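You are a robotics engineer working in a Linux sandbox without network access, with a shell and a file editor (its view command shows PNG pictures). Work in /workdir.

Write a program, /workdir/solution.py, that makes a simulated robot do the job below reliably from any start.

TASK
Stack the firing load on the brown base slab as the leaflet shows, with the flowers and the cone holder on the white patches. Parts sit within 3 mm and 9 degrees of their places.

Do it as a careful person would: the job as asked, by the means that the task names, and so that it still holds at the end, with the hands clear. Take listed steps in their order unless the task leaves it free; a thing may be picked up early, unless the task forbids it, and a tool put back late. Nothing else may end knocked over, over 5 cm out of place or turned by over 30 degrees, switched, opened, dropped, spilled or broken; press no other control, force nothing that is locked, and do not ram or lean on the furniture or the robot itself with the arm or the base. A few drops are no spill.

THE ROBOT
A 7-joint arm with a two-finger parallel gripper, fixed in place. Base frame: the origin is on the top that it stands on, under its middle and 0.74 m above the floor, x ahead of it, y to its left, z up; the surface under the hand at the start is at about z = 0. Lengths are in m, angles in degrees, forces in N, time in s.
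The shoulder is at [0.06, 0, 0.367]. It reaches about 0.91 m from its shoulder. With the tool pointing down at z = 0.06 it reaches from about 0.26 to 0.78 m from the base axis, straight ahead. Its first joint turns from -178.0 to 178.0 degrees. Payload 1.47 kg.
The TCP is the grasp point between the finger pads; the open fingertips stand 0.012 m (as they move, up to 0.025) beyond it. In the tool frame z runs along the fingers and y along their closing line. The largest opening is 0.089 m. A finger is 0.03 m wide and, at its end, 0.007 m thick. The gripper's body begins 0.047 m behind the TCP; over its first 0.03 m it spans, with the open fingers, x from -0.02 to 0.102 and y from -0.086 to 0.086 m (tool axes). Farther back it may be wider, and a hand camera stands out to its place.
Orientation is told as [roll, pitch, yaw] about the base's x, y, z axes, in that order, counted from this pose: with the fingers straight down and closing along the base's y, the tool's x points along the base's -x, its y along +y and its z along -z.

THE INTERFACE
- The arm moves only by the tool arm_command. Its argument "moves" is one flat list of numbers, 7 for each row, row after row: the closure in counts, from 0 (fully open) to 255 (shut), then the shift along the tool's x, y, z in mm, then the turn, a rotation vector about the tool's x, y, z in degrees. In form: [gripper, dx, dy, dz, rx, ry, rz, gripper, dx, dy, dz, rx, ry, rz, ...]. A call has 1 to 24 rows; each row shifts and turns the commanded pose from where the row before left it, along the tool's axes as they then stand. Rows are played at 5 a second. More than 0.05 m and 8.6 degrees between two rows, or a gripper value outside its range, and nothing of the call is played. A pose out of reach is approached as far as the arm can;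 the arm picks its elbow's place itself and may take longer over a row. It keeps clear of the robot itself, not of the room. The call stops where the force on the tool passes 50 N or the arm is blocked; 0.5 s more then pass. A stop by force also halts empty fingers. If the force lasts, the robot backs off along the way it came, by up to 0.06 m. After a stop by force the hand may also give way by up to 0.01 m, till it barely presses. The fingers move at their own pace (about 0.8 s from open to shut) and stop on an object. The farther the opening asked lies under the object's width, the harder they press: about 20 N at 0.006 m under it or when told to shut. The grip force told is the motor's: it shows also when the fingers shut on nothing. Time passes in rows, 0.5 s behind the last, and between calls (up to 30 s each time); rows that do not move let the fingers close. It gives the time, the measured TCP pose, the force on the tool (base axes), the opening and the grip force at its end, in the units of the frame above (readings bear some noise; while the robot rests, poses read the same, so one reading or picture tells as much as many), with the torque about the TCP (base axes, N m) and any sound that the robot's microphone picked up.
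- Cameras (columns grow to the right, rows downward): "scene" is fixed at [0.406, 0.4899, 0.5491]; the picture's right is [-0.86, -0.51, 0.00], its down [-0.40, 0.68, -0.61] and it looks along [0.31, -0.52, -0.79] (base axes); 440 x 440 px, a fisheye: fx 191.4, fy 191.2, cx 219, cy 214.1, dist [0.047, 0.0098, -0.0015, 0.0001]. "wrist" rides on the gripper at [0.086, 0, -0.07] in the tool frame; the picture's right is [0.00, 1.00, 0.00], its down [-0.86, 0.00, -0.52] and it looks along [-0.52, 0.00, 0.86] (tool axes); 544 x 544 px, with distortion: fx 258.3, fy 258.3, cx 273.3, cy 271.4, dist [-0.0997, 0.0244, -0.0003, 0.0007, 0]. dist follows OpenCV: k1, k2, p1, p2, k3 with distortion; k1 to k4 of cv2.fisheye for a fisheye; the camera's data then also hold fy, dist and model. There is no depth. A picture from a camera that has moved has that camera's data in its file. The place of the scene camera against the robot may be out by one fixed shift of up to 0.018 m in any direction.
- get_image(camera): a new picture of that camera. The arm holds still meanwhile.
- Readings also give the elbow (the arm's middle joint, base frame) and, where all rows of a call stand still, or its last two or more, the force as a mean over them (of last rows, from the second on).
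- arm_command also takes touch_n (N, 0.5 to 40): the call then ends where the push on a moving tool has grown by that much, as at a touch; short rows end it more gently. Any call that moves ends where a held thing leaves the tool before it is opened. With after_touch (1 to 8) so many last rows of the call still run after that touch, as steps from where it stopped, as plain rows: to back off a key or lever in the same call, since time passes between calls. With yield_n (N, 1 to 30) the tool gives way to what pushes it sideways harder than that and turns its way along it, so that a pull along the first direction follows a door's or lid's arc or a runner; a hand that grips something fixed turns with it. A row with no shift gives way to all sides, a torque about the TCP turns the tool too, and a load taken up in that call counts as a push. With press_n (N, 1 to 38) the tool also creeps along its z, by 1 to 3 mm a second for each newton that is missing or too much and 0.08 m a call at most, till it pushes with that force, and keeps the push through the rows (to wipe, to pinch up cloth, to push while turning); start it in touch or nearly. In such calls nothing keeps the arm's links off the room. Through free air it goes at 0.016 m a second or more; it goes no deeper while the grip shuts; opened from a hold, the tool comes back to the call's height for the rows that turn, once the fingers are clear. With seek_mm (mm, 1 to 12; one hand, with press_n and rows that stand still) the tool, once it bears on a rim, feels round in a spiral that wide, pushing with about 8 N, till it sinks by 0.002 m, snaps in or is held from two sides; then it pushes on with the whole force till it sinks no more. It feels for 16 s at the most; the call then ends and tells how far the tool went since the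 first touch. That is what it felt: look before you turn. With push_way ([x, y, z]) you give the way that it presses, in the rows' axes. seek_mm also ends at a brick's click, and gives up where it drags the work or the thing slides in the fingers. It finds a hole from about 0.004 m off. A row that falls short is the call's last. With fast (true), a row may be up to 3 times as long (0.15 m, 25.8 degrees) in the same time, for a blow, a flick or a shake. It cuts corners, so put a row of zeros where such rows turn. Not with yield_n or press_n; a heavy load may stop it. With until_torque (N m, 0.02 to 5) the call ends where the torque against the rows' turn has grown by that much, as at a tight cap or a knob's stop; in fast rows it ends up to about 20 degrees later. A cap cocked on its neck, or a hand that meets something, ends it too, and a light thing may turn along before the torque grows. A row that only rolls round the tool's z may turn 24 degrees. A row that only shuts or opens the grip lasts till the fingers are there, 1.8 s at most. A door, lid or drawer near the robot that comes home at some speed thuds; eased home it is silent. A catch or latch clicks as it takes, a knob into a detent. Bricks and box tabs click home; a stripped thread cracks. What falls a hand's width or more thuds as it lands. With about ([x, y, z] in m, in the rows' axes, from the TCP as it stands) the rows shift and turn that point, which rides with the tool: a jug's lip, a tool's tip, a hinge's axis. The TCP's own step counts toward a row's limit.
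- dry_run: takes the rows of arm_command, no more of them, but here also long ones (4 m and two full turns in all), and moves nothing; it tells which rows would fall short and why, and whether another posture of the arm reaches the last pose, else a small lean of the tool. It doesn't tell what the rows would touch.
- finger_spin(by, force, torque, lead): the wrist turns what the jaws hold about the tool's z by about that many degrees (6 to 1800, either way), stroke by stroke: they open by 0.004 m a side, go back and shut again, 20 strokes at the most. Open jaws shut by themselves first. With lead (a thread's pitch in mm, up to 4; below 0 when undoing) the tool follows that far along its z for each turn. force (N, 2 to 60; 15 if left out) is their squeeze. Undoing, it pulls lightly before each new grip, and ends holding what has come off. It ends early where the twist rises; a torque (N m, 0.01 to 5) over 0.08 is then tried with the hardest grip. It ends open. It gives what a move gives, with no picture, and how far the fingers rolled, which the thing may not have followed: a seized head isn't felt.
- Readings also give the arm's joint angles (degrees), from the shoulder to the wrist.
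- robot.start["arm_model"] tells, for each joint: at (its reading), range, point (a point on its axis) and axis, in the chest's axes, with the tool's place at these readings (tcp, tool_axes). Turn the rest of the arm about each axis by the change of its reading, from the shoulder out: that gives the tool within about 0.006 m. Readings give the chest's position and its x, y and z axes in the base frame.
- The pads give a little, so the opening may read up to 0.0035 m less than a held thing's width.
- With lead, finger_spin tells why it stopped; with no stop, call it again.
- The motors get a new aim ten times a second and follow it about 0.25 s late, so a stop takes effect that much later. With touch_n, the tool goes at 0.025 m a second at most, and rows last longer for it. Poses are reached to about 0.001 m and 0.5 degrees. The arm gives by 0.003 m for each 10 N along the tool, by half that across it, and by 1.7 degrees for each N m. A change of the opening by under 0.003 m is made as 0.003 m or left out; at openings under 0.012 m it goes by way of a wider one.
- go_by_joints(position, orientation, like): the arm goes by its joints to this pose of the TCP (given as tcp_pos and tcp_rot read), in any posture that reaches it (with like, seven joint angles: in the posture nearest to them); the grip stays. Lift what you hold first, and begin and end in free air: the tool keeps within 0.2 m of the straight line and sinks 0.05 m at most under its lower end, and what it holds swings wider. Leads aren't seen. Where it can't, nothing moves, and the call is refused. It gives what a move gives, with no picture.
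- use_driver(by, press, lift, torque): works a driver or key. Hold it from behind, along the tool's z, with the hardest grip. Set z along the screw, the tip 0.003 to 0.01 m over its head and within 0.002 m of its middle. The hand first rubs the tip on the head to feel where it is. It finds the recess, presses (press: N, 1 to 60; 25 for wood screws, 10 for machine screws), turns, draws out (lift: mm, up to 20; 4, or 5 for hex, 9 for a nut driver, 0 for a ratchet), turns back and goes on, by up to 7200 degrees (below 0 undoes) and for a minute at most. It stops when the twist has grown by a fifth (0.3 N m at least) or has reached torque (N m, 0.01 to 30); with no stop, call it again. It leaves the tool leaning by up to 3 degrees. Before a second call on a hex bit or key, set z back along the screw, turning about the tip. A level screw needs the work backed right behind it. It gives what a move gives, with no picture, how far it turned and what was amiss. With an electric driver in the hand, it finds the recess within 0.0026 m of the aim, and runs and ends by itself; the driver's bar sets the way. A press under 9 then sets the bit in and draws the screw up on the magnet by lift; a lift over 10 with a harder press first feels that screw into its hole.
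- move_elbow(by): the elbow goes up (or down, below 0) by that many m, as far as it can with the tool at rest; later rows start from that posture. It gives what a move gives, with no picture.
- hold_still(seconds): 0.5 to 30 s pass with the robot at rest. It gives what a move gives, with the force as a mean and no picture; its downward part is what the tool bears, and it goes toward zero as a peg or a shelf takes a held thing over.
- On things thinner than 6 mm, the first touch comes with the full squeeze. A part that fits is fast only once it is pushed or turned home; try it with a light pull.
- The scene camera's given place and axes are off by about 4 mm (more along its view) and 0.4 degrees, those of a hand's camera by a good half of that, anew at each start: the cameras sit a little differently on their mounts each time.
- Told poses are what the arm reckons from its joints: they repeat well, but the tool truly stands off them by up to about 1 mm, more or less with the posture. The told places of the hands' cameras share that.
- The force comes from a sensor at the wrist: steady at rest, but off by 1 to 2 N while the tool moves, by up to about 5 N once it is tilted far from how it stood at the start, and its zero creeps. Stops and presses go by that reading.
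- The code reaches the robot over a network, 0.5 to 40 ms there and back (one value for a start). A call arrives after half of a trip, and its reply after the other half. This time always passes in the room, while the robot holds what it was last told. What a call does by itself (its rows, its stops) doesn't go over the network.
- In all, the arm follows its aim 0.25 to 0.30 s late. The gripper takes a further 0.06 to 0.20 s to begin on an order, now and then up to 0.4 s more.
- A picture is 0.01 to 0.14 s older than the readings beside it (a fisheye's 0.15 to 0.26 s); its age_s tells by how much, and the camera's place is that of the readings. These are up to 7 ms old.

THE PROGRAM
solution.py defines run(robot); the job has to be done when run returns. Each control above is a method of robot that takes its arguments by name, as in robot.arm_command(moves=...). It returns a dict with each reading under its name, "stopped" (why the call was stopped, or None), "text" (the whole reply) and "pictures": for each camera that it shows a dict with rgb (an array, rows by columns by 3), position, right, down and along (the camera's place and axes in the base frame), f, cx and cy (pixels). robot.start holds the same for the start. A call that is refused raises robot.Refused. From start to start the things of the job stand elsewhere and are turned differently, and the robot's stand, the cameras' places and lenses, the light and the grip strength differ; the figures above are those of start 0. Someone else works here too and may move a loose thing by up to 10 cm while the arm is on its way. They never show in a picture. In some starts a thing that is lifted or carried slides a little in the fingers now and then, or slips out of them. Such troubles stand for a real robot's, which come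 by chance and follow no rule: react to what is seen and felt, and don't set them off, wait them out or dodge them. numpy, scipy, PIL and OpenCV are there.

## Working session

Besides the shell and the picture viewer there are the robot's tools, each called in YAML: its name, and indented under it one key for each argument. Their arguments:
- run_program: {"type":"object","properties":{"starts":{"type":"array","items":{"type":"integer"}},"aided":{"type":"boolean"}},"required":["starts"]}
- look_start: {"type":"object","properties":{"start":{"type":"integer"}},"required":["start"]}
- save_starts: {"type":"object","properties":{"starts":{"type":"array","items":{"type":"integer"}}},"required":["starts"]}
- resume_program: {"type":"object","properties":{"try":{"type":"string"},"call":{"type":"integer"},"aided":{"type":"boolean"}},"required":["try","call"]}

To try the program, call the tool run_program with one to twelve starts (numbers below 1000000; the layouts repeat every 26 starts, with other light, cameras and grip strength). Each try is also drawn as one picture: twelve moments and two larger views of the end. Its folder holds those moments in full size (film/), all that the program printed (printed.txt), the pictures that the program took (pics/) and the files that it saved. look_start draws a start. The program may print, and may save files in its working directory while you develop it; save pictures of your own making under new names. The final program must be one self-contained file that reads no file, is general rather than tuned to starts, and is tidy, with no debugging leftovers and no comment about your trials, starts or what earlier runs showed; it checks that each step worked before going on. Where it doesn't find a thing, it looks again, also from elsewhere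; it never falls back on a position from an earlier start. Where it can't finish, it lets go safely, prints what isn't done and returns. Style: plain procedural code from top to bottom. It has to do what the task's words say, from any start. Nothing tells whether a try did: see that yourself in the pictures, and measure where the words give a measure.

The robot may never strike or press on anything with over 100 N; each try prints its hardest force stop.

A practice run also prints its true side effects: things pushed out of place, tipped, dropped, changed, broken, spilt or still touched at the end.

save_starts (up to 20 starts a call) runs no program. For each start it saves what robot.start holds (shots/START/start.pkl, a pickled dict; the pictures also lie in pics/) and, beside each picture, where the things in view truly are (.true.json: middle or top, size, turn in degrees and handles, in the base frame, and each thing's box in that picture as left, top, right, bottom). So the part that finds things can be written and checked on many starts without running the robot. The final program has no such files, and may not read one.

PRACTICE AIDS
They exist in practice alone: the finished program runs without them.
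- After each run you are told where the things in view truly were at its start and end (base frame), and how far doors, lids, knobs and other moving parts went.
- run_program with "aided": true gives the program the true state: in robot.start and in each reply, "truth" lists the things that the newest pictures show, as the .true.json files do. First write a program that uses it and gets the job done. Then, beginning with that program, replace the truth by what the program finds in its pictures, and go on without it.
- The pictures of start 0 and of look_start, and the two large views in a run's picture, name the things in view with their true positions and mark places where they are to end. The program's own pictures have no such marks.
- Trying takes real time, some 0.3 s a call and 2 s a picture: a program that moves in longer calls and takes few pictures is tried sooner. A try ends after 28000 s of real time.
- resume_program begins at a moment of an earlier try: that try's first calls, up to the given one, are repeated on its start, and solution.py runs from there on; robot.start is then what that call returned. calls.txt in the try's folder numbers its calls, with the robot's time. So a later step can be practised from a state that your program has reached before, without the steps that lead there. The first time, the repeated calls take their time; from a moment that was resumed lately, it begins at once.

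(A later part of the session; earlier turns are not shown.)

```bash
cd /workdir/dev; cat p1_geometry.py p2_vision.py
```

```text
"""Stack the kiln firing load on the base slab, as the leaflet shows.

Lengths are in mm and angles in degrees; poses are 4 x 4 matrices in the base frame.
Every thing is modelled as a few convex pieces, which serve to find it in the wrist
camera's pictures and to keep the hand clear of it.
"""
import cv2
import numpy as np
from scipy.ndimage import gaussian_filter1d
from scipy.spatial import ConvexHull
from scipy.spatial.transform import Rotation


# ------------------------------------------------------------------ poses

def turn(axis, degrees):
    """Rotation matrices about the x, y or z axis."""
    i, j = {'x': (1, 2), 'y': (2, 0), 'z': (0, 1)}[axis]
    angles = np.radians(degrees)
    rotation = np.zeros(angles.shape + (3, 3)) + np.eye(3)
    rotation[..., i, i] = rotation[..., j, j] = np.cos(angles)
    rotation[..., j, i], rotation[..., i, j] = np.sin(angles), -np.sin(angles)
    return rotation


def frame(place=(0, 0, 0), rotation=np.eye(3)):
    pose = np.zeros(np.broadcast_shapes(np.shape(place)[:-1], rotation.shape[:-2]) + (4, 4))
    pose[..., :3, :3], pose[..., :3, 3], pose[..., 3, 3] = rotation, place, 1
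    return pose


def nudge(change):
    """The pose made of a shift and a rotation vector."""
    return frame(change[:3], Rotation.from_rotvec(np.radians(change[3:6])).as_matrix())


def raised(pose, height):
    return frame((0, 0, height)) @ pose


def carry(pose, points):
    return np.asarray(points) @ pose[..., :3, :3].swapaxes(-1, -2) + pose[..., None, :3, 3]


def bearing(way):
    return np.degrees(np.arctan2(way[..., 1], way[..., 0]))


def heading(pose):
    return bearing(pose[..., :3, 1]) - 90


def tilt(pose):
    return np.degrees(np.arccos(np.clip(pose[..., 2, 2], -1, 1)))


def wrapped(degrees):
    return (degrees + 180) % 360 - 180


def grid(*axes):
    return np.stack(np.meshgrid(*axes, indexing='ij'), -1).reshape(-1, len(axes)).astype(float)


# ------------------------------------------------------------------ the things

def ring(radius, z, x=0, y=0, corners=20):
    angles = np.radians(90 + np.arange(corners) * 360 / corners)
    return np.c_[x + radius * np.cos(angles), y + radius * np.sin(angles), np.full(corners, z)]


def rod(radius, low, high, x=0, y=0, taper=0):
    return np.r_[ring(radius, low, x, y), ring(radius - taper, high, x, y)]


def block(length, width, low, high, x=0, y=0):
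    return grid([x - length / 2, x + length / 2], [y - width / 2, y + width / 2], [low, high])


def chamfered(length, width, low, high, chamfer):
    return np.r_[block(length - 2 * chamfer, width, low, high), block(length, width - 2 * chamfer, low, high)]


def piece(colour, corners, slack=0, faint=False):
    """A convex piece; slack is how far its true outline may stray from these corners."""
    flat = np.ptp(corners[:, 2]) == 0
    return dict(colour=colour, corners=corners, slack=slack, faint=faint, flat=flat,
                faces=None if flat else ConvexHull(corners).equations)


def prop_shape(height):
    body, pin = rod(12.5, 0, height - 0.5), rod(6.5, height - 1, height + 17.6, taper=1.6)
    return [piece('clay', body), piece('clay', pin)] + [piece('clay', part[20:], faint=True) for part in (body, pin)]


def flower_shape(colour, radius, height):
    head = np.r_[ring(8, 15), ring(radius, 23), ring(0.7 * radius, height - 3), ring(5, height)]
    return [piece(colour, rod(16, 0, 13.3)), piece(colour, head, slack=3)]


def cone_shape(colour):
    levels = [ring(radius, z, corners=3) for radius, z in ((7.3, 0), (9.3, 1), (9.3, 26), (2.1, 58.2))]
    return [piece(colour, np.vstack(levels))]


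def bulk(*solids):
    """Pieces that the hand must keep clear of, but that are not looked for in pictures."""
    return [piece(None, corners) for corners in solids]


PINS = [(0, 50), (-72, -47), (72, -47)]
SOCKETS = [(-29, -2.1), (0, -2.1), (29, -2.1)]
RACK = [(180, -114.5, 12), (250, -114.5, 12), (320, -114.5, 12)]
RAILS = [(-250, -83, 24), (-250, 83, 24)]
LEAFLET_LEAN = turn('x', -27)
SHAPES = {
    'robot': bulk(block(274, 350, 0, 100, y=41), rod(65, 0, 420, x=60)),
    'mat': [piece('grey', block(840, 330, 0, 12))] + bulk(
        block(182, 40, 0, 20, 250, -113),
        *[block(12, 112, 0, 24, x, y) for x in (-294, -206) for y in (-83, 83)],
        *[rod(6, 0, 22, x, y) for x in (180, 265, 350) for y in (49, 123)]),
    'leaflet': [piece('white', block(420, 2, 0, 297) @ LEAFLET_LEAN.T)] + bulk(
        *[block(426, 195 - y, 0, 2 * y + 15, y=(195 + y) / 2 - 2) for y in range(0, 130, 5)]),
    'slab': [piece('brown', block(188.4, 138.6, 0, 18)),
             piece('white', block(92.2, 32.2, 18, 18, y=-42)), piece('white', ring(21.2, 18, 55, 28))]
            + [piece('clay', rod(5.25, 18, 26, *pin, taper=0.6)) for pin in PINS],
    'board': [piece('clay', chamfered(179.8, 133.6, 0, 9, 8))]
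             + [piece('white', ring(21.2, 9, x, 18)) for x in (-54, 54)],
    'holder': [piece('red', chamfered(86, 26, 0.7, 14.5, 3))]
              + [piece('red', ring(10.3, 14.5, *at, 3)) for at in SOCKETS],
    'tall prop': prop_shape(70),
    'short prop': prop_shape(52),
    'rose': flower_shape('pink', 20, 36),
    'dahlia': flower_shape('olive', 22, 31),
    'peony': flower_shape('purple', 20.5, 36),
    'green cone': cone_shape('green'),
    'white cone': cone_shape('white'),
    'blue cone': cone_shape('blue'),
}
FLOWERS = ('rose', 'dahlia', 'peony')
FLAT = ('mat', 'slab', 'board')
ROUND = ('prop', 'flower')
LOAD = ['board'] * 2 + ['tall prop', 'short prop'] * 3 + ['holder', 'green cone', 'white cone', 'blue cone', *FLOWERS]
RACK_DEPTH, SOCKET_DEPTH = 8, 11


def family(kind):
    return 'flower' if kind in FLOWERS else kind.split()[-1]


def corners_of(kind):
    return np.vstack([part['corners'] for part in SHAPES[kind]])


def showing(thing):
    """The pieces of a thing that are not sunk in a socket."""
    if not thing.get('sunk'):
        return SHAPES[thing['kind']]
    return [dict(part, corners=np.maximum(part['corners'], (-np.inf, -np.inf, thing['sunk'])))
            for part in SHAPES[thing['kind']]]


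def middle(thing):
    return carry(thing['pose'], [[0, 0, corners_of(thing['kind'])[:, 2].max() / 2]])[0]


def lowest(thing):
    return carry(thing['pose'], corners_of(thing['kind']))[:, 2].min()


# ------------------------------------------------------------------ the map of heights

CELL, MAP_CORNER, MAP_SIZE = 2, np.array([-300, -1000]), (1000, 700)


def paint(image, cells, value):
    cv2.fillConvexPoly(image, cv2.convexHull(np.round(16 * cells).astype(np.int32)), value, shift=4)


def lookup(image, pixels):
    columns = np.clip(pixels[..., 0] + 0.5, 0, image.shape[1] - 1).astype(int)
    rows = np.clip(pixels[..., 1] + 0.5, 0, image.shape[0] - 1).astype(int)
    return image[rows, columns]


def painted_heights(solids):
    heights = np.zeros(MAP_SIZE, np.int16)
    for corners in sorted(solids, key=lambda corners: corners[:, 2].max()):
        paint(heights, (corners[:, :2] - MAP_CORNER) / CELL, round(corners[:, 2].max()))
    return heights


def height_map(things):
    """How high these things reach; the leaning leaflet counts by the steps behind its face."""
    return painted_heights([carry(thing['pose'], part['corners']) for thing in things
                            for part in SHAPES[thing['kind']][thing['kind'] == 'leaflet':]])


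def ground_map(things):
    """The heights of the tops that something can stand on."""
    return painted_heights([carry(thing['pose'], SHAPES[thing['kind']][0]['corners'])
                            for thing in things if thing['kind'] in FLAT])


def height_at(heights, points):
    return lookup(heights, (points[..., :2] - MAP_CORNER) / CELL)


# ------------------------------------------------------------------ pictures

# Each colour runs from its shaded to its lit tone, on a scale where the mat is (100, 100, 100).
PALETTE = {
    'unseen': ((12, 12, 12), (38, 37, 37)),
    'grey': ((56, 54, 52), (122, 122, 122)),
    'white': ((142, 135, 128), (255, 258, 260)),
    'clay': ((76, 63, 43), (220, 200, 163)),
    'table': ((92, 74, 55), (190, 169, 146)),
    'wood': ((75, 55, 35), (160, 125, 92)),
    'brown': ((85, 57, 38), (160, 117, 85)),
    'red': ((55, 24, 17), (160, 90, 71)),
    'pink': ((30, 17, 16), (150, 117, 118)),
    'olive': ((40, 32, 12), (165, 145, 90)),
    'purple': ((14, 10, 18), (120, 105, 146)),
    'green': ((47, 57, 39), (161, 211, 178)),
    'blue': ((46, 52, 60), (151, 189, 243)),
}
LABEL = {name: index for index, name in enumerate(PALETTE)}
IN_SHADE = np.array([[seen in {'white': ('grey', 'table'), 'clay': ('table', 'wood'), 'brown': ('wood',)}.get(name, ())
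                      for seen in PALETTE] for name in PALETTE])
HAND_ROW = 450


def tones(rgb):
    """Two hues and the lightness, each scaled by its usual scatter."""
    mix = np.array([[50, 0, 2], [-50, 40, 2], [0, -40, 2]], np.float32)
    return np.log(np.asarray(rgb, np.float32) + 6) @ mix


def label_colours(rgb):
    seen = tones(cv2.GaussianBlur(rgb, (0, 0), 0.8))
    distances = []
    for shaded, lit in tones(list(PALETTE.values())):
        span, offset = lit - shaded, seen - shaded
        offset -= np.clip(offset @ (span / (span @ span)), 0, 1)[..., None] * span
        distances.append(np.einsum('ijk,ijk->ij', offset, offset))
    labels = np.argmin(distances, 0).astype(np.uint8)
    labels[HAND_ROW:] = labels[[0, -1]] = labels[:, [0, -1]] = LABEL['unseen']
    return labels


def project(view, points):
    local = (points - view['pose'][:3, 3]) @ view['pose'][:3, :3]
    depth = np.maximum(local[..., 2], 1)
    x, y = local[..., 0] / depth, local[..., 1] / depth
    k1, k2, p1, p2, k3 = view['dist']
    r2 = np.minimum(x * x + y * y, 4)
    radial = 1 + r2 * (k1 + r2 * (k2 + r2 * k3))
    return np.stack([x * radial + 2 * p1 * x * y + p2 * (r2 + 2 * x * x),
                     y * radial + 2 * p2 * x * y + p1 * (r2 + 2 * y * y)], -1) * view['focal'] + view['centre']


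def corrected(view, mount):
    """The view with the camera's measured mounting error taken out."""
    return dict(view, pose=view['told'] @ nudge(mount))


def make_view(picture, mount, fingers):
    axes = np.array([picture['right'], picture['down'], picture['along']], float).T
    told = frame(1000 * np.array(picture['position']), Rotation.from_matrix(axes).as_matrix())
    view = dict(rgb=np.asarray(picture['rgb'], np.float32), told=told, fingers=fingers, expectant=False, screens=[],
                focal=np.array([picture['f'], picture['fy']]), centre=np.array([picture['cx'], picture['cy']]),
                dist=picture['dist'])
    return corrected(view, mount)


def mat_colours(view, mat):
    """The colours in which a view shows spots all over the mat, above the fingers."""
    pixels = project(view, carry(mat, grid(np.arange(-410, 411, 10), np.arange(-155, 156, 10), [12])))
    return lookup(view['rgb'], pixels[((pixels > 0) & (pixels < (540, 310))).all(1)])


def develop(view, mat, grey):
    """Balance a view's colours on the mat's grey and label its pixels."""
    spots = mat_colours(view, mat) / grey
    spots = spots[np.ptp(np.log(spots + 0.05), axis=1) < 0.08]
    exposure = np.clip(np.median(spots), 0.75, 1.3) if len(spots) > 40 else 1
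    balanced = (view['rgb'] * (100 / exposure / grey)).astype(np.float32)
    view['labels'] = label_colours(balanced)
    for finger in view['fingers']:
        paint(view['labels'], project(view, finger), LABEL['unseen'])
    view['contrast'] = balanced @ np.array([[2, 0, 0.33], [-2, 2, 0.33], [0, -2, 0.33]], np.float32)
    return view


def screened(view, things):
    """The view in which these things may hide others."""
    solids = [(part['faces'], thing['pose']) for thing in things for part in SHAPES[thing['kind']]
              if thing['kind'] in LOAD and not part['flat']]
    return dict(view, screens=[(faces - np.outer(np.hypot(*faces.T[:2]), (0, 0, 0, 2))) @ np.linalg.inv(pose)
                               for faces, pose in solids])


def expectant(view, things):
    """The view for checking on what is expected in it past these things: faint edges count."""
    return dict(screened(view, things), expectant=True)


def pierces(faces, eye, points, within=np.inf):
    """Whether the lines of sight meet a convex piece, within a share of their way to these points."""
    slope = (points - eye) @ faces[:, :3].T + 1e-9
    reach = -(faces[:, :3] @ eye + faces[:, 3]) / slope
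    return np.where(slope < 0, reach, 0).max(-1) < np.where(slope > 0, reach, within).min(-1)


def labels_at(view, points):
    labels = lookup(view['labels'], project(view, points))
    for faces in view['screens']:
        labels[pierces(faces, view['pose'][:3, 3], points, 0.997)] = LABEL['unseen']
    return labels


def votes(views, points, label):
    """The share of the views that show these points in a colour."""
    labels = np.array([labels_at(view, points) for view in views])
    return (labels == label).sum(0) / np.maximum((labels != LABEL['unseen']).sum(0), min(2, len(views)))


# ------------------------------------------------------------------ fitting outlines

def outline(shape, pose, view):
    """Points on a thing's outline in a view, each with its direction, colour label, slack and flatness."""
    camera = np.linalg.inv(pose) @ view['pose']
    found = [np.zeros((0, 9))]
    for part in shape:
        local = (part['corners'] - camera[:3, 3]) @ camera[:3, :3]
        sight = local.mean(0) / np.linalg.norm(local.mean(0))
        if not part['colour'] or sight[2] < 0.2 or (local @ sight).min() < 5:
            continue
        if part['faint'] and not view['expectant'] or part['flat'] and camera[2, 3] < part['corners'][0, 2] + 10:
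            continue
        local = local @ Rotation.align_vectors([[0, 0, 1]], [sight])[0].as_matrix().T
        order = cv2.convexHull((1000 * local[:, :2] / local[:, 2:]).astype(np.float32), returnPoints=False)[:, 0]
        starts = part['corners'][order]
        sides = np.roll(starts, -1, 0) - starts
        lengths = np.linalg.norm(sides, axis=1)
        ends = np.cumsum(lengths)
        count = 24 if part['faint'] else 48
        along = (np.arange(count) + 0.5) * ends[-1] / count
        side = np.searchsorted(ends, along)
        ways = sides[side] / lengths[side, None]
        points = starts[side] + ways * (along - ends[side] + lengths[side])[:, None]
        clear = np.ones(len(points), bool)
        for other in shape:
            if other is not part and other['colour'] == part['colour'] and not other['flat']:
                clear &= ~pierces(other['faces'], camera[:3, 3], points, 0.99 if part['flat'] else np.inf)
        traits = [LABEL[part['colour']], part['slack'], part['flat']]
        found.append(np.c_[points, ways, np.tile(traits, (count, 1))][clear])
    return np.vstack(found)


def match_outline(shape, pose, view, reach):
    """Seek the picture's edges within reach (mm) of the outline; also count the points in sight."""
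    samples = outline(shape, pose, view)
< truncated lines 364-369 >
...'], pixels + 3 * outward)]) != LABEL['unseen']).all(0)
    if not in_sight.any():
        return None
    samples, points, pixels, ways, outward = (rows[in_sight] for rows in (samples, points, pixels, ways, outward))
    scale = view['focal'][0] / np.linalg.norm(points - view['pose'][:3, 3], axis=1)
    window = np.clip((reach + 2 * samples[:, 7]) * scale, 1.5, 25)
    steps = np.arange(-np.ceil(window.max()) - 3, np.ceil(window.max()) + 3.1, 0.5)
    lines = pixels[:, None] + steps[:, None] * outward[:, None]
    profile = sum(cv2.remap(view['contrast'], (lines + shift * ways[:, None]).astype(np.float32), None,
                            cv2.INTER_LINEAR, borderMode=cv2.BORDER_REPLICATE) for shift in (-1, 0, 1)) / 3
    slope = np.linalg.norm(gaussian_filter1d(profile, 1.6, axis=1, order=1), axis=2)
    labels = lookup(view['labels'], lines)
    own = np.maximum(labels == samples[:, 6:7], 0.5 * IN_SHADE[samples[:, 6:7].astype(int), labels])
    inner, outer = np.maximum(own[:, :-12], own[:, 2:-10]), own[:, 12:]
    distinct = np.where(outer < inner, 1, 0.3)
    before, peak, after = slope[:, 5:-7], slope[:, 6:-6], slope[:, 7:-5]
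    steps = steps[6:-6]
    merit = (peak * (peak >= before) * (peak > after) * inner * distinct
             * (labels[:, 12:] != LABEL['unseen']) * np.maximum(1 - (steps / window[:, None]) ** 4, 0))
    best = (np.arange(len(samples)), merit.argmax(1))
    offset = steps[best[1]] + 0.25 * (before - after)[best] / np.minimum((before - 2 * peak + after)[best], -1e-6)
    firm = samples[:, 7] == 0
    if view['expectant']:
        hit = merit[best] > 0.8 * inner[best] * distinct[best]
        weight = np.where(firm, 1, 0.25)
        worth = weight * np.maximum(distinct[best], firm)
    else:
        hit = merit[best] > 0.8
        weight = 1 * firm
        worth = weight * inner[best] * np.maximum(distinct[best], samples[:, 8])
    return dict(points=samples[hit, :3], edges=(pixels + offset[:, None] * outward)[hit], outward=outward[hit],
                spread=(0.35 + (reach / 6 + samples[:, 7]) * scale)[hit], worth=worth[hit],
                weight=weight.sum(), firm=firm.sum())


def misses(match, pose, view):
    offsets = project(view, carry(pose, match['points'])) - match['edges']
    return (offsets * match['outward']).sum(1) / match['spread']


def solve(errors, values, play):
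    """Robust Gauss-Newton steps; play is how far each value is expected to lie from zero."""
    free = np.flatnonzero(play)
    for _ in range(3):
        now = errors(values)
        slopes = np.array([errors(values + 0.01 * np.eye(len(values))[i]) - now for i in free]).T / 0.01
        weighted = slopes.T / (1 + now ** 2)
        values[free] -= np.linalg.solve(weighted @ slopes + np.diag(play[free] ** -2.0),
                                        weighted @ now + values[free] / play[free] ** 2)
    return values


def fit(thing, views, play=(20, 20, 0, 0, 0, 20), pivot=None, reaches=(8, 4, 1.5, 1)):
    """The thing moved onto its outline in the views, within play about a pivot.

    Its support is the share of the outline that the pictures bear out.
    """
    pivot = frame(middle(thing)) if pivot is None else pivot
    shape, held = showing(thing), np.linalg.inv(pivot) @ thing['pose']
    change = np.zeros(6)
    for reach in reaches:
        pairs = [(match_outline(shape, pivot @ nudge(change) @ held, view, reach), view) for view in views]
        pairs = [(match, view) for match, view in pairs if match]
        if not pairs:
            return dict(thing, support=0, in_sight=0, firm=0)

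        def errors(values):
            moved = pivot @ nudge(values) @ held
            return np.concatenate([misses(match, moved, view) for match, view in pairs])
        change = solve(errors, change, np.array(play, float))
    borne_out = (abs(errors(change)) < 1.5) * np.concatenate([match['worth'] for match, _ in pairs])
    in_sight, firm = np.sum([(match['weight'], match['firm']) for match, _ in pairs], 0)
    return dict(thing, pose=pivot @ nudge(change) @ held, support=borne_out.sum() / max(in_sight, 12),
                in_sight=in_sight, firm=firm)


def calibrate(slab, views):
    """The camera's mounting error that makes all views agree on the slab."""
    def sights(values):
        return [(slab['pose'] @ nudge(values[6:]), corrected(view, values[:6])) for view in views]

    def errors(values):
        return np.concatenate([misses(match, *sight) for match, sight in zip(matches, sights(values)) if match])

    values = np.zeros(12)
    for reach in (10, 5, 2, 1):
        matches = [match_outline(SHAPES['slab'], *sight, reach) for sight in sights(values)]
        values = solve(errors, values, np.array([4, 4, 4, 0.5, 0.5, 0.5, 20, 20, 0.3, 0.2, 0.2, 10]))
    return values[:6]


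# ------------------------------------------------------------------ finding things

def find_mat(views):
    """The grey mat's pose, or None; which of its long sides faces the leaflet stays open."""
    plane = grid(np.arange(-400, 1200, 10), np.arange(-1100, 1100, 10), [12]).reshape(160, 220, 3)
    casts = np.array([0, 0.07, 0.14, 0.21])
    grey, seen = np.zeros((2, 160, 220, len(casts)), np.float32)
    for view in views:
        pixels = project(view, plane)
        colours = lookup(view['rgb'], pixels) + 6
        lightness = colours.mean(-1, keepdims=True)
        visible = ((pixels > 0) & (pixels < (543, HAND_ROW))).all(-1, keepdims=True) & (lightness > 60)
        grey += visible * (abs(np.log(colours[..., :1] / colours[..., 2:]) - casts) < 0.07) * (lightness < 170)
        seen += visible
    greyness = (2 * grey - seen) / np.maximum(seen, 1)
    in_reach = np.linalg.norm(plane, axis=-1) < 750
    best, pose = 0.5, None
    for angle in range(0, 180, 2):
        u, v, _ = abs(grid(np.arange(-500, 501, 10), np.arange(-500, 501, 10), [0]) @ turn('z', angle)).T
        inside, rim = (u < 420) & (v < 165), (u < 445) & (v < 190)
        pattern = (inside / inside.sum() - (rim & ~inside) / (rim & ~inside).sum()).reshape(101, 101)
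        score = cv2.filter2D(greyness, -1, pattern, borderType=cv2.BORDER_CONSTANT).max(-1) * in_reach
        if score.max() > best:
            best, pose = score.max(), frame(plane.reshape(-1, 3)[score.argmax()] * (1, 1, 0), turn('z', angle))
    return pose


def mat_grey(views, mat):
    spots = np.vstack([mat_colours(view, mat) for view in views])
    warmth = (spots[:, 0] + 6) / (spots[:, 2] + 6)
    return np.median(spots[warmth < np.median(warmth)], 0)


def find_leaflet(views, mat):
    """The mat with its y toward the leaflet behind one of its long sides, and that leaflet; or None."""
    inside = grid(np.linspace(-200, 200, 9), [0], np.linspace(10, 287, 5)) @ LEAFLET_LEAN.T
    beside = grid([-220, 220], [0], np.linspace(10, 287, 12)) @ LEAFLET_LEAN.T
    places = grid(np.arange(-200, 201, 5), [180, 190, 200], [0])
    mats = mat @ frame(rotation=turn('z', [0, 180]))
    poses = mats[:, None] @ frame(places)
    score = (votes(views, carry(poses, inside), LABEL['white']).mean(-1)
             - votes(views, carry(poses, beside), LABEL['white']).mean(-1))
    side, place = np.unravel_index(score.argmax(), score.shape)
    if score.max() < 0.2:
        return None
    leaflet = fit(dict(kind='leaflet', pose=poses[side, place]), views, reaches=(15, 8, 4))
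    return [dict(kind='mat', pose=mats[side]), leaflet]


# Per family: the turns about the upright that look different, the heights at which its
# colour is sought, and its tilt when it lies on its side.
LOOKS = {
    'slab': (range(0, 360, 8), [18], None),
    'board': (range(0, 360, 8), [9], None),
    'holder': (range(0, 360, 10), [12], None),
    'prop': ([0], [24, 36, 48], 90),
    'flower': ([0], [20], 70),
    'cone': (range(-60, 60, 20), [15, 28], 90),
}


def footprint_pattern(kind, attitude, cell):
    """A filter that answers to a thing's colour where it covers the ground, and to none around it."""
    reach = int(np.abs(carry(attitude, corners_of(kind))[:, :2]).max() / cell) + 4
    own, covered = np.zeros((2, 2 * reach + 1, 2 * reach + 1), np.uint8)
    for part in SHAPES[kind]:
        if part['colour']:
            cells = carry(attitude, part['corners'] * (0.9, 0.9, 1))[:, :2] / cell + reach
            paint(own, cells, int(part['colour'] == SHAPES[kind][0]['colour']))
            paint(covered, cells, 1)
    other = cv2.dilate(covered, np.ones((7, 7))) - own
    return own / own.sum() - 0.8 * other / other.sum()


def resting(kind, rotation):
    """The pose with this rotation in which a thing rests on z = 0, its middle over the origin."""
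    corners = corners_of(kind)
    shift = -rotation @ (0, 0, corners[:, 2].max() / 2)
    shift[2] = -(corners @ rotation.T)[:, 2].min()
    return frame(shift, rotation)


def guesses(kind, views, mat, known):
    """The poses on or beside the mat in which the views' colours suggest a thing of this kind."""
    cell = 3
    on_mat = grid(np.arange(-300, 331, cell), np.arange(-600, 661, cell), [0])[:, [1, 0, 2]].reshape(211, 421, 3)
    spots = carry(mat, on_mat)
    spots[..., 2] += height_at(ground_map(known), spots)
    if kind == 'board' and known:
        spots[abs(on_mat[..., 0] - RAILS[0][0]) < 110, 2] = RAILS[0][2]
    colour = SHAPES[kind][0]['colour']
    taken = painted_heights([carry(thing['pose'], part['corners']) for thing in known for part in SHAPES[thing['kind']]
                             if part['colour'] == colour or thing['kind'] == 'robot'])
    vacant = height_at(cv2.dilate(taken, np.ones((3, 3))), spots) == 0
    yaws, levels, lying_tilt = LOOKS[family(kind)]
    ways = [(turn('z', yaws), levels)]
    if lying_tilt:
        ways.append((turn('z', range(0, 360, 20)) @ turn('x', lying_tilt), [min(levels[0], 14)]))
    for rotations, levels in ways:
        shares = np.min([votes(views, spots + (0, 0, level), LABEL[colour]) for level in levels], 0) ** 2 * vacant
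        attitudes = [resting(kind, rotation) for rotation in rotations]
        scores = np.array([cv2.filter2D(shares, -1, footprint_pattern(kind, attitude, cell)) for attitude in attitudes])
        peaks = scores.max(0)
        for _ in range(14 if family(kind) == 'prop' else 3):
            row, column = np.unravel_index(peaks.argmax(), peaks.shape)
            if peaks[row, column] < 0.12:
                break
            cv2.circle(peaks, (int(column), int(row)), 25 if kind in FLAT else 6, 0, -1)
            grounds = np.unique(spots[max(row - 4, 0):row + 5, max(column - 4, 0):column + 5, 2])
            for index in np.flatnonzero(scores[:, row, column] >= 0.85 * scores[:, row, column].max()):
                for ground in grounds:
                    yield dict(kind=kind, pose=frame((*spots[row, column, :2], ground), mat[:3, :3]) @ attitudes[index])
    if family(kind) == 'cone':
        yield from (dict(kind=kind, pose=mat @ frame(socket), sunk=RACK_DEPTH) for socket in RACK)


def upright(thing):
    return tilt(thing['pose']) < (60 if thing['kind'] == 'board' else 20)


def is_round(thing):
    """Whether a thing is the same from all sides, as it stands."""
    return family(thing['kind']) in ROUND and upright(thing)


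def likelihood(thing):
    """How well a fitted thing is borne out, counting that most things stand level and upright."""
    return thing['support'] + (0.1 if tilt(thing['pose']) < 0.01 else 0)


def overlap(thing, other):
    gap = middle(thing) - middle(other)
    if thing['kind'] == other['kind'] == 'board':
        return np.hypot(*gap[:2]) < 100 and abs(gap[2]) < 20
    return not {thing['kind'], other['kind']} & set(FLAT) and np.hypot(*gap[:2]) < 21 and abs(gap[2]) < 40


def could_be_there(prop, views, length=32):
    """Whether every view shows clay, or nothing, along this much of a prop's axis from its tip."""
    points = carry(prop['pose'], grid([0], [0], corners_of(prop['kind'])[:, 2].max() - np.arange(6, length, 4)))
    labels = np.array([lookup(view['labels'], project(view, points)) for view in views])
    return np.isin(labels, [LABEL[name] for name in ('clay', 'table', 'wood', 'unseen')]).mean(1).min() > 0.5


def find_on_board(kind, board, views, known):
    """A list of the likeliest prop astray on a board, from which only faint edges set it off."""
    def merit(prop):
        return prop['support'] * min(prop['in_sight'] / 100, 1)

    views = [expectant(view, known) for view in views]
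    attitudes = [np.eye(4)] + [resting(kind, rotation) for rotation in turn('z', range(0, 360, 20)) @ turn('x', 90)]
    spots = board['pose'] @ frame(grid(np.arange(-70, 71, 10), np.arange(-55, 56, 10), [9]))
    props = [dict(kind=kind, pose=spot @ attitude) for spot in spots for attitude in attitudes]
    for _ in range(2):
        props = [prop for prop in props
                 if could_be_there(prop, views, 68) and not any(overlap(prop, other) for other in known)]
        best = sorted((fit(prop, views, play=(10, 10, 0, 0, 0, 20), reaches=(6, 3, 1.5, 1)) for prop in props),
                      key=merit, reverse=True)[:30]
        props = [dict(prop, pose=prop['pose'] @ frame((0, 0, shift)))
                 for prop in best for shift in ([0] if upright(prop) else range(-8, 9, 2))]
    return [prop for prop in best[:1] if merit(prop) > 0.58]


def sightings_of(kind, views, mat, known):
    """Fitted guesses at things of a kind; what has fallen may slope, and a board may rest at any height."""
    level = list(guesses(kind, views, mat, known))
    fallen = [guess for guess in level if not upright(guess) and kind not in FLOWERS]
    if kind == 'board':
        fallen = [guess for height in range(20, 190, 20) for guess in guesses(kind, views, raised(mat, height), [])]
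    fallen = [fit(guess, views, play=(20, 20, 20, 15, 15, 20), reaches=(20, 20, 15, 10, 5, 2.5)) for guess in fallen]
    return ([fit(guess, views, play=(10, 10, 0, 0, 0, 20), reaches=(10, 5, 2.5)) for guess in level]
            + [thing for thing in fallen if thing['support'] > 0.6])


def find_things(kinds, views, mat, known):
    """The likeliest things of these kinds, one for each entry, that stand apart from the known ones."""
    kinds, found = list(kinds), []
    boards = [thing for thing in known if thing['kind'] == 'board' and 'base' in thing]
    views = [screened(view, boards) for view in views]
    for group in (['slab'], ['board'], sorted(set(LOAD) - {'board'})):
        sightings = [thing for kind in group if kind in kinds for thing in sightings_of(kind, views, mat, known + found)]
        for thing in sorted(sightings, key=likelihood, reverse=True):
            if (thing['kind'] in kinds and likelihood(thing) > (0.5 if family(thing['kind']) == 'prop' else 0.4)
                    and not any(overlap(thing, other) for other in known + found)):
                kinds.remove(thing['kind'])
                found.append(thing)
    for kind in kinds:
        if boards and family(kind) == 'prop':
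            found += find_on_board(kind, boards[0], views, known + found)
    return found
```

```bash
cd /workdir/dev; cat p3_arm.py p4_look.py
```

```text
# ------------------------------------------------------------------ the arm and the hand

DOWN = np.diag([-1.0, 1, -1])
LINKS = np.array([(60, 0, 367), (0, 0, 0), (0, 0, 293), (52.5, 0, 0), (-77.5, 0, 342.5), (0, 0, 0), (-76, 0, 97)])
JOINT_LOW, JOINT_HIGH = np.array([(-170, -110, -170, 25, -170, -90, -360), (170, 112, 170, 175, 170, 172, 360)])
CAMERA = np.array([86, 0, -70])
OPEN = 89


def attitude(yaw, pitch):
    """The tool's rotation; a pitch above 0 lowers the camera's side of the hand."""
    return turn('z', yaw) @ turn('y', -np.asarray(pitch)) @ DOWN


def chain(joints):
    """The tool's poses for rows of joint angles, and each joint's place and axis."""
    place, rotation, places, axes = np.zeros((len(joints), 3)), np.eye(3)[None], [], []
    for link, axis, angles in zip(LINKS, 'zyzyzyz', joints.T):
        place = place + rotation @ link
        rotation = rotation @ turn(axis, angles)
        places.append(place)
        axes.append(rotation[..., 'xyz'.index(axis)])
    return frame(place + 150 * rotation[..., 2], rotation * (-1, -1, 1)), np.stack(places, 1), np.stack(axes, 1)


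def postures(poses, like=None):
    """Joint angles for tool poses, with the elbow up or like the given ones, and whether they reach them."""
    joints = np.tile([0.0, 35, 0, 80, 0, 63, 0] if like is None else like, (len(poses), 1))
    if like is None:
        joints[:, 0] = bearing(poses[:, :3, 3] - LINKS[0])
        joints[:, 6] = wrapped(joints[:, 0] - heading(poses) + 180)
    swivel = joints[:, 2].copy()
    for settling in np.arange(45) >= 33:
        tools, places, axes = chain(joints)
        twist = Rotation.from_matrix(poses[:, :3, :3] @ tools[:, :3, :3].swapaxes(1, 2)).as_rotvec()
        error = np.c_[poses[:, :3, 3] - tools[:, :3, 3], 300 * twist]
        slopes = np.radians(np.concatenate([np.cross(axes, tools[:, None, :3, 3] - places), 300 * axes], 2))
        drift = np.outer(0 if settling else 0.3 * (swivel - joints[:, 2]), np.eye(7)[2])[..., None]
        step = drift + slopes @ np.linalg.solve(slopes.swapaxes(1, 2) @ slopes + (0.03 if settling else 0.3) * np.eye(6),
                                                error[..., None] - slopes.swapaxes(1, 2) @ drift)
        step = step[..., 0] / np.maximum(abs(step).max(1) / 17, 1)
        joints = np.clip(joints + step, JOINT_LOW, JOINT_HIGH)
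    joints[:, 6] = wrapped(joints[:, 6])
    return joints, np.linalg.norm(error, axis=1) < 0.5


def fingertip(opening):
    """How far the fingers stand out beyond the TCP."""
    return np.sqrt(55 ** 2 - (opening / 2 - 9) ** 2) - 30


def shell(low, high, spacing=13):
    points = grid(*[np.linspace(a, b, int((b - a) / spacing) + 2) for a, b in zip(low, high)])
    return points[((points == low) | (points == high)).any(1)]


HAND_BODY = np.vstack([shell((-20, -40, -77), (20, 40, -47)), shell((-38, -52, -150), (38, 52, -77)),
                       shell((60, -24, -110), (118, 24, -57)), shell((20, -20, -130), (90, 20, -85)),
                       shell((-66, -22, -125), (-25, 22, -77))])
ARM_GIRTH = np.r_[ring(48, -20, corners=10), ring(28, -56, corners=6), [(0, 0, -64)]]


def finger_points(opening, closed):
    """Points on the fingers, which sweep from an opening in to a closed width."""
    side, x, back, depth = grid([-1, 1], [-15, -5, 5, 15], [0, 8, 17, 29, 41, 50, 60, 70], [0, 0.5, 1]).T
    y = closed / 2 + depth * ((opening - closed) / 2 + np.interp(back, (16, 17, 41, 70), (7.5, 11.5, 12, 41)))
    return np.c_[x, side * y, fingertip(closed) - back]


def arm_points(joints):
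    """Points under the forearm and the wrist; they need obstacles widened by 14 mm."""
    tools, places, _ = chain(joints)
    forearm = places[:, 3:4] + np.linspace(0.3, 1, 8)[:, None] * (places[:, 5:6] - places[:, 3:4])
    flange = carry(tools, [(0, 0, -180)])
    wrist = places[:, 5:6] + np.linspace(1 / 3, 1, 3)[:, None] * (flange - places[:, 5:6])
    return (np.concatenate([forearm, wrist], 1)[:, :, None] + ARM_GIRTH).reshape(len(joints), -1, 3)


def hand_points(tools, riding):
    """Points on the hand, lowered by a margin, and the points that ride with it."""
    return np.concatenate([carry(tools, HAND_BODY) - (0, 0, 6), carry(tools, riding)], 1)


def widened(heights, margin):
    return cv2.dilate(heights, cv2.getStructuringElement(cv2.MORPH_ELLIPSE, (2 * margin // CELL + 1,) * 2))


def is_clear(heights, points):
    return (points[..., 2] > height_at(heights, points)).all(-1)


def awkwardness(poses, obstacles, fingers):
    """How near tool poses bring the arm to its limits and to obstacles; infinite where they won't do."""
    joints, reached = postures(poses.reshape(-1, 4, 4))
    cost = np.where(reached & (abs(joints[:, 6]) < 168), 0, np.inf)
    cost += np.maximum(abs(joints[:, [1, 3, 6]] - (50, 101, 0)) - (70, 56, 140), 0) @ (2, 2, 0.5)
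    heights, arm, hand = height_map(obstacles), arm_points(joints), hand_points(poses.reshape(-1, 4, 4), fingers)
    for margin, price in ((0, np.inf), (2, 60), (4, 30), (6, 15), (10, 8), (14, 4), (20, 2)):
        cost[~is_clear(widened(heights, margin), hand)] += price
    for margin, price in ((0, np.inf), (6, 30), (14, 15)):
        cost[~is_clear(widened(heights, 14 + margin) + margin, arm)] += price
    return cost.reshape(poses.shape[:-2])


# ------------------------------------------------------------------ moving

def require(condition, trouble):
    if not condition:
        raise RuntimeError(trouble)


def distance(pose, other):
    return np.linalg.norm(pose[:3, 3] - other[:3, 3])


def note(job, reading, goal):
    """Take in the robot's reply to a move toward a goal, and notice when the hand has lost what it held.

    The tool scatters a little about the pose that the next rows start from, which is kept as the aim.
    """
    rotation = Rotation.from_euler('xyz', reading['tcp_rot'], degrees=True).as_matrix() @ DOWN
    tool = frame(1000 * np.array(reading['tcp_pos']), rotation)
    arrived = not reading.get('stopped') and abs((tool - goal) * (100, 100, 100, 1)).max() < 2
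    job.update(tool=tool, aim=frame(0.7 * goal[:3, 3] + 0.3 * tool[:3, 3], goal[:3, :3]) if arrived else tool,
               width=1000 * reading['width'], joints=np.array(reading['joint angles'], float),
               stopped=reading.get('stopped'))
    held = job['held']
    if held and (job['width'] < held['width'] / 3 or 'left' in (job['stopped'] or '')):
        job['held'] = None
        raise RuntimeError(f"the {held['kind']} slipped out of the fingers")


def set_opening(job, opening):
    job['grip'] = round(255 * (1 - min(opening / OPEN, 1)))
    note(job, job['robot'].arm_command(moves=[job['grip'], 0, 0, 0, 0, 0, 0]), job['aim'])


def glide(job, goal, step=45, **options):
    """Move the tool straight toward a pose; tells whether something stopped it."""
    change = np.linalg.inv(job['aim']) @ goal
    shift, twist = change[:3, 3], Rotation.from_matrix(change[:3, :3]).as_rotvec(degrees=True)
    count = int(max(np.linalg.norm(shift) / step, np.linalg.norm(twist) / 8)) + 1
    rows = np.array([[job['grip'], *shift @ nudge(np.r_[0, 0, 0, twist * row / count])[:3, :3] / count, *twist / count]
                     for row in range(count)])
    for first in range(0, count, 24):
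        note(job, job['robot'].arm_command(moves=rows[first:first + 24].ravel().tolist(), **options), goal)
        if job['stopped']:
            return True
    if distance(job['tool'], goal) > 1.5:  # a stretched arm lags
        note(job, job['robot'].hold_still(seconds=1), goal)
    return False


def reach_for(job, goal, **options):
    stopped = glide(job, goal, **options)
    if not stopped and distance(job['tool'], goal) > 2:
        stopped = glide(job, goal, **options)
    require(not stopped and distance(job['tool'], goal) < 5, 'the hand did not get where it was sent')


def swing(job, goal, joints, halvings=2):
    """Go by the joints to a pose in a posture; a way that the arm refuses is taken in halves."""
    orientation = Rotation.from_matrix(goal[:3, :3] @ DOWN).as_euler('xyz', degrees=True)
    try:
        note(job, job['robot'].go_by_joints(position=(goal[:3, 3] / 1000).tolist(), orientation=orientation.tolist(),
                                            like=joints.tolist()), goal)
    except job['robot'].Refused:
        require(halvings, 'the arm finds no way')
        halfway = (job['joints'] + joints) / 2
        swing(job, chain(halfway[None])[0][0], halfway, halvings - 1)
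        swing(job, goal, joints, halvings - 1)
    require(not job['stopped'], 'the arm was stopped on its way')


def riding_points(job):
    """Points on the fingers and around what they hold, in the tool's frame."""
    fingers = finger_points(job['width'], job['width'])
    if not job['held']:
        return fingers
    corners = corners_of(job['held']['kind'])
    return np.r_[fingers, carry(np.linalg.inv(job['held']['grasp']), shell(corners.min(0), corners.max(0), 25))]


def travel(job, goal):
    """Go up as far as needed, across by the joints, and down to a pose."""
    if abs((job['aim'] - goal) * (100, 100, 100, 1)).max() < 15:
        return reach_for(job, goal)
    riding = riding_points(job)
    heights = np.maximum(widened(height_map(apart_from(job, job['held'])), 24), 90) + 24
    lifts = np.maximum(np.arange(100, 520, 20)[:, None] - (job['tool'][2, 3], goal[2, 3]), 0)
    starts, ends = frame(lifts[:, :1] * (0, 0, 1)) @ job['aim'], frame(lifts[:, 1:] * (0, 0, 1)) @ goal
    for start, end, first, start_reached, last, end_reached in zip(starts, ends, *postures(starts, job['joints']),
                                                                   *postures(ends)):
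        way = np.linspace(first, last, 50)
        swept = np.concatenate([arm_points(way), hand_points(chain(way)[0], riding)], 1)
        if start_reached and end_reached and is_clear(heights, swept).all():
            break
    else:
        raise RuntimeError('there is no clear way for the arm')
    if distance(start, job['aim']) > 1:
        reach_for(job, start)
    swing(job, end, last)
    if distance(end, goal) > 1:
        reach_for(job, goal)


# ------------------------------------------------------------------ looking

def snap(job):
    """A picture from the wrist camera, once the arm has come to rest."""
    note(job, job['robot'].hold_still(seconds=0.5), job['aim'])
    if job['held']:
        update(job, job['held'], job['tool'] @ np.linalg.inv(job['held']['grasp']))
    fingers = carry(job['tool'], finger_points(job['width'], job['width']))
    view = make_view(job['robot'].get_image(camera='wrist')['pictures']['wrist'], job['mount'], np.split(fingers, 2))
    return develop(view, job['mat'], job['grey']) if job['grey'] is not None else view


def facing(thing):
    """The yaw at which the wrist is in the middle of its range over a thing."""
    return bearing(thing['pose'][:3, 3] - LINKS[0]) + 180


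def look_from(job, poses, prices):
    """A picture from the cheapest of these tool poses that is safe."""
    cost = prices + 3 * awkwardness(poses, apart_from(job, job['held']), riding_points(job) + (0, 0, 20))
    require(np.isfinite(cost.min()), 'there is no place to look from')
    travel(job, poses[cost.argmin()])
    return snap(job)


def look_at(job, point, stand_off, yaw, pitch):
    """A picture of a point, with the hand as near to this yaw and pitch as it can safely be and still see it."""
    turns = grid(np.arange(-180, 180, 15), np.arange(-50, 45, 9))
    rotations = attitude(yaw + turns[:, 0], turns[:, 1])
    poses = frame(point - rotations @ (CAMERA + stand_off * turn('y', -14)[:, 2]), rotations)
    sights = point + (carry(poses, [CAMERA]) - point) * np.linspace(0.1, 1, 40)[:, None]
    screens = widened(height_map([thing for thing in job['things'] if thing['kind'] in ('board', 'leaflet')]), 16)
    return look_from(job, poses, abs(turns[:, 0]) / 3 + abs(turns[:, 1] - pitch) + 40 * ~is_clear(screens, sights))


def look_past_board(job, point, azimuth):
    """A picture of a point past a long side of the held board, which stays level, from about this azimuth."""
    yaws, sides = grid(np.arange(0, 360, 15), [-1, 1]).T
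    rotations = turn('z', yaws) @ job['aim'][:3, :3]
    sights = (rotations @ ((-155, 0, 255) + np.outer(sides, (0, 267, 0)))[..., None])[..., 0]
    poses = frame(point - sights - rotations @ CAMERA, rotations)
    return look_from(job, poses, abs(wrapped(bearing(-sights) - azimuth)) / 2)


def find_workplace(job):
    """Look all round from high over the hand's spot, then from beside it, till the mat and the leaflet are found."""
    job['things'], job['grey'], views = [dict(kind='robot', pose=np.eye(4))], None, []
    reach_for(job, raised(job['aim'], 400 - job['aim'][2, 3]))
    azimuth = bearing(job['aim'][:3, 3] - LINKS[0])
    for way in azimuth + np.array([0, 15, -15]):
        for turned in (45, 135, 225, 315):
            travel(job, frame(turn('z', way) @ (430, 0, 430) + (60, 0, 0), attitude(way + turned, 0)))
            views.append(snap(job))
        mat = find_mat(views)
        if mat is not None:
            grey = mat_grey(views, mat)
            fixtures = find_leaflet([develop(view, mat, grey) for view in views], mat)
            if fixtures:
                fixtures[0] = fit(fixtures[0], views, reaches=(15, 8, 4, 2))
                job.update(things=job['things'] + fixtures, mat=fixtures[0]['pose'], grey=grey)
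                return views
    raise RuntimeError('the mat and the leaflet are not to be seen')


def measure_mount(job, far_views):
    """Turn the camera round over the slab, at two heights, to learn how it sits on the hand."""
    slabs = [slab for view in far_views for slab in find_things(['slab'], [view], job['mat'], job['things'])]
    if not slabs:
        return
    slab, views = max(slabs, key=lambda slab: slab['support'] * slab['in_sight']), []
    x, y, _ = slab['pose'][:3, 3]
    for turned, height in ((-135, 150), (-45, 95), (45, 150), (135, 95)):
        travel(job, frame((x, y, height), attitude(facing(slab) + turned, 0)))
        views.append(snap(job))
    mount = calibrate(slab, [expectant(view, []) for view in views + far_views])
    seen = fit(slab, [corrected(view, mount) for view in views])
    require(seen['support'] > 0.5, 'the slab is not where it was seen')
    for fixture in job['things'][1:]:
        fixture['pose'] = fit(fixture, [corrected(view, mount) for view in far_views], reaches=(15, 8, 4, 2))['pose']
    job.update(mount=mount, mat=job['things'][1]['pose'])


def rests_on(thing, base):
    return 'base' in thing and (thing['base'] is base or rests_on(thing['base'], base))


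def apart_from(job, thing):
    return [other for other in job['things'] if other is not thing and not rests_on(other, thing)]


def update(job, thing, pose):
    """Give a thing a new pose, and let what stands on it follow."""
    change = pose @ np.linalg.inv(thing['pose'])
    for other in job['things']:
        if other is thing or rests_on(other, thing):
            other['pose'] = change @ other['pose']


def is_loose(thing):
    return thing['kind'] in LOAD and 'base' not in thing


def refit(job, thing, views):
    """A resting thing as these views show it past the others; round ones keep their yaw."""
    spin = 0 if is_round(thing) else 2
    others = [other for other in job['things'] if other is not thing]
    return fit(thing, [expectant(view, others) for view in views], play=(4, 4, 0, 0, 0, spin), reaches=(6, 4, 2.5, 1.5, 1))


def confirm(job, thing, views):
    """Bring a thing's pose up to date from the views; tells whether it is there, or else hidden."""
    seen = refit(job, thing, views)
    if seen['support'] > 0.4 and seen['firm'] > 10:
        update(job, thing, seen['pose'])
    return seen['support'] > 0.4 or seen['in_sight'] < 8


def survey(job):
    """Find all that is not yet stacked; look from more places while something is missing, and anew after a setback."""
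    tours = ([(-250, 0), (-50, -70), (80, 80), (220, -90), (420, -30), (310, 150)],
             [(480, 120), (250, 240), (480, -140), (150, -120), (-100, 120), (-400, -60)])
    stacked = [thing for thing in job['things'] if 'base' in thing]
    known = [thing for thing in job['things'] if not is_loose(thing) and thing['kind'] != 'slab'
             or any(rests_on(other, thing) for other in stacked)]
    wanted = ['slab'] + LOAD
    for thing in known:
        if thing['kind'] in wanted:
            wanted.remove(thing['kind'])
    views = []
    for side, tour in zip((90, 0), tours):
        yaw = heading(job['mat']) + side + 25 * job['setbacks']
        views += [look_at(job, point, 370, yaw, -14) for point in carry(job['mat'], [(*spot, 12) for spot in tour])]
        if not job['mount'].any():
            job['things'] = list(known)
            measure_mount(job, views)
        found = find_things(wanted, [corrected(view, job['mount']) for view in views], job['mat'], known)
        job['things'] = known + found
        if len(found) == len(wanted):
            return


def study(job, thing):
    """Look at a thing closely from three sides to see how it rests."""
    stand_off, pitch = (260, 5) if thing['kind'] == 'board' else (190, 22)
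    views = [look_at(job, middle(thing), stand_off, facing(thing) + turned, pitch) for turned in (-110, 0, 110)]
    found = find_things([thing['kind']], views, job['mat'], apart_from(job, thing))
    require(found, f"the {thing['kind']} is not where it was seen")
    lean, views = 8 * (tilt(found[0]['pose']) > 0.01), [expectant(view, apart_from(job, thing)) for view in views]
    thing.update(fit(found[0], views, play=(4, 4, lean / 4, lean, lean, 5), reaches=(4, 2, 1)), studied=True)
    sunk_by = height_at(ground_map(apart_from(job, thing)), middle(thing)) - lowest(thing)
    thing['pose'] = raised(thing['pose'], np.clip(sunk_by, 0, 4))
```

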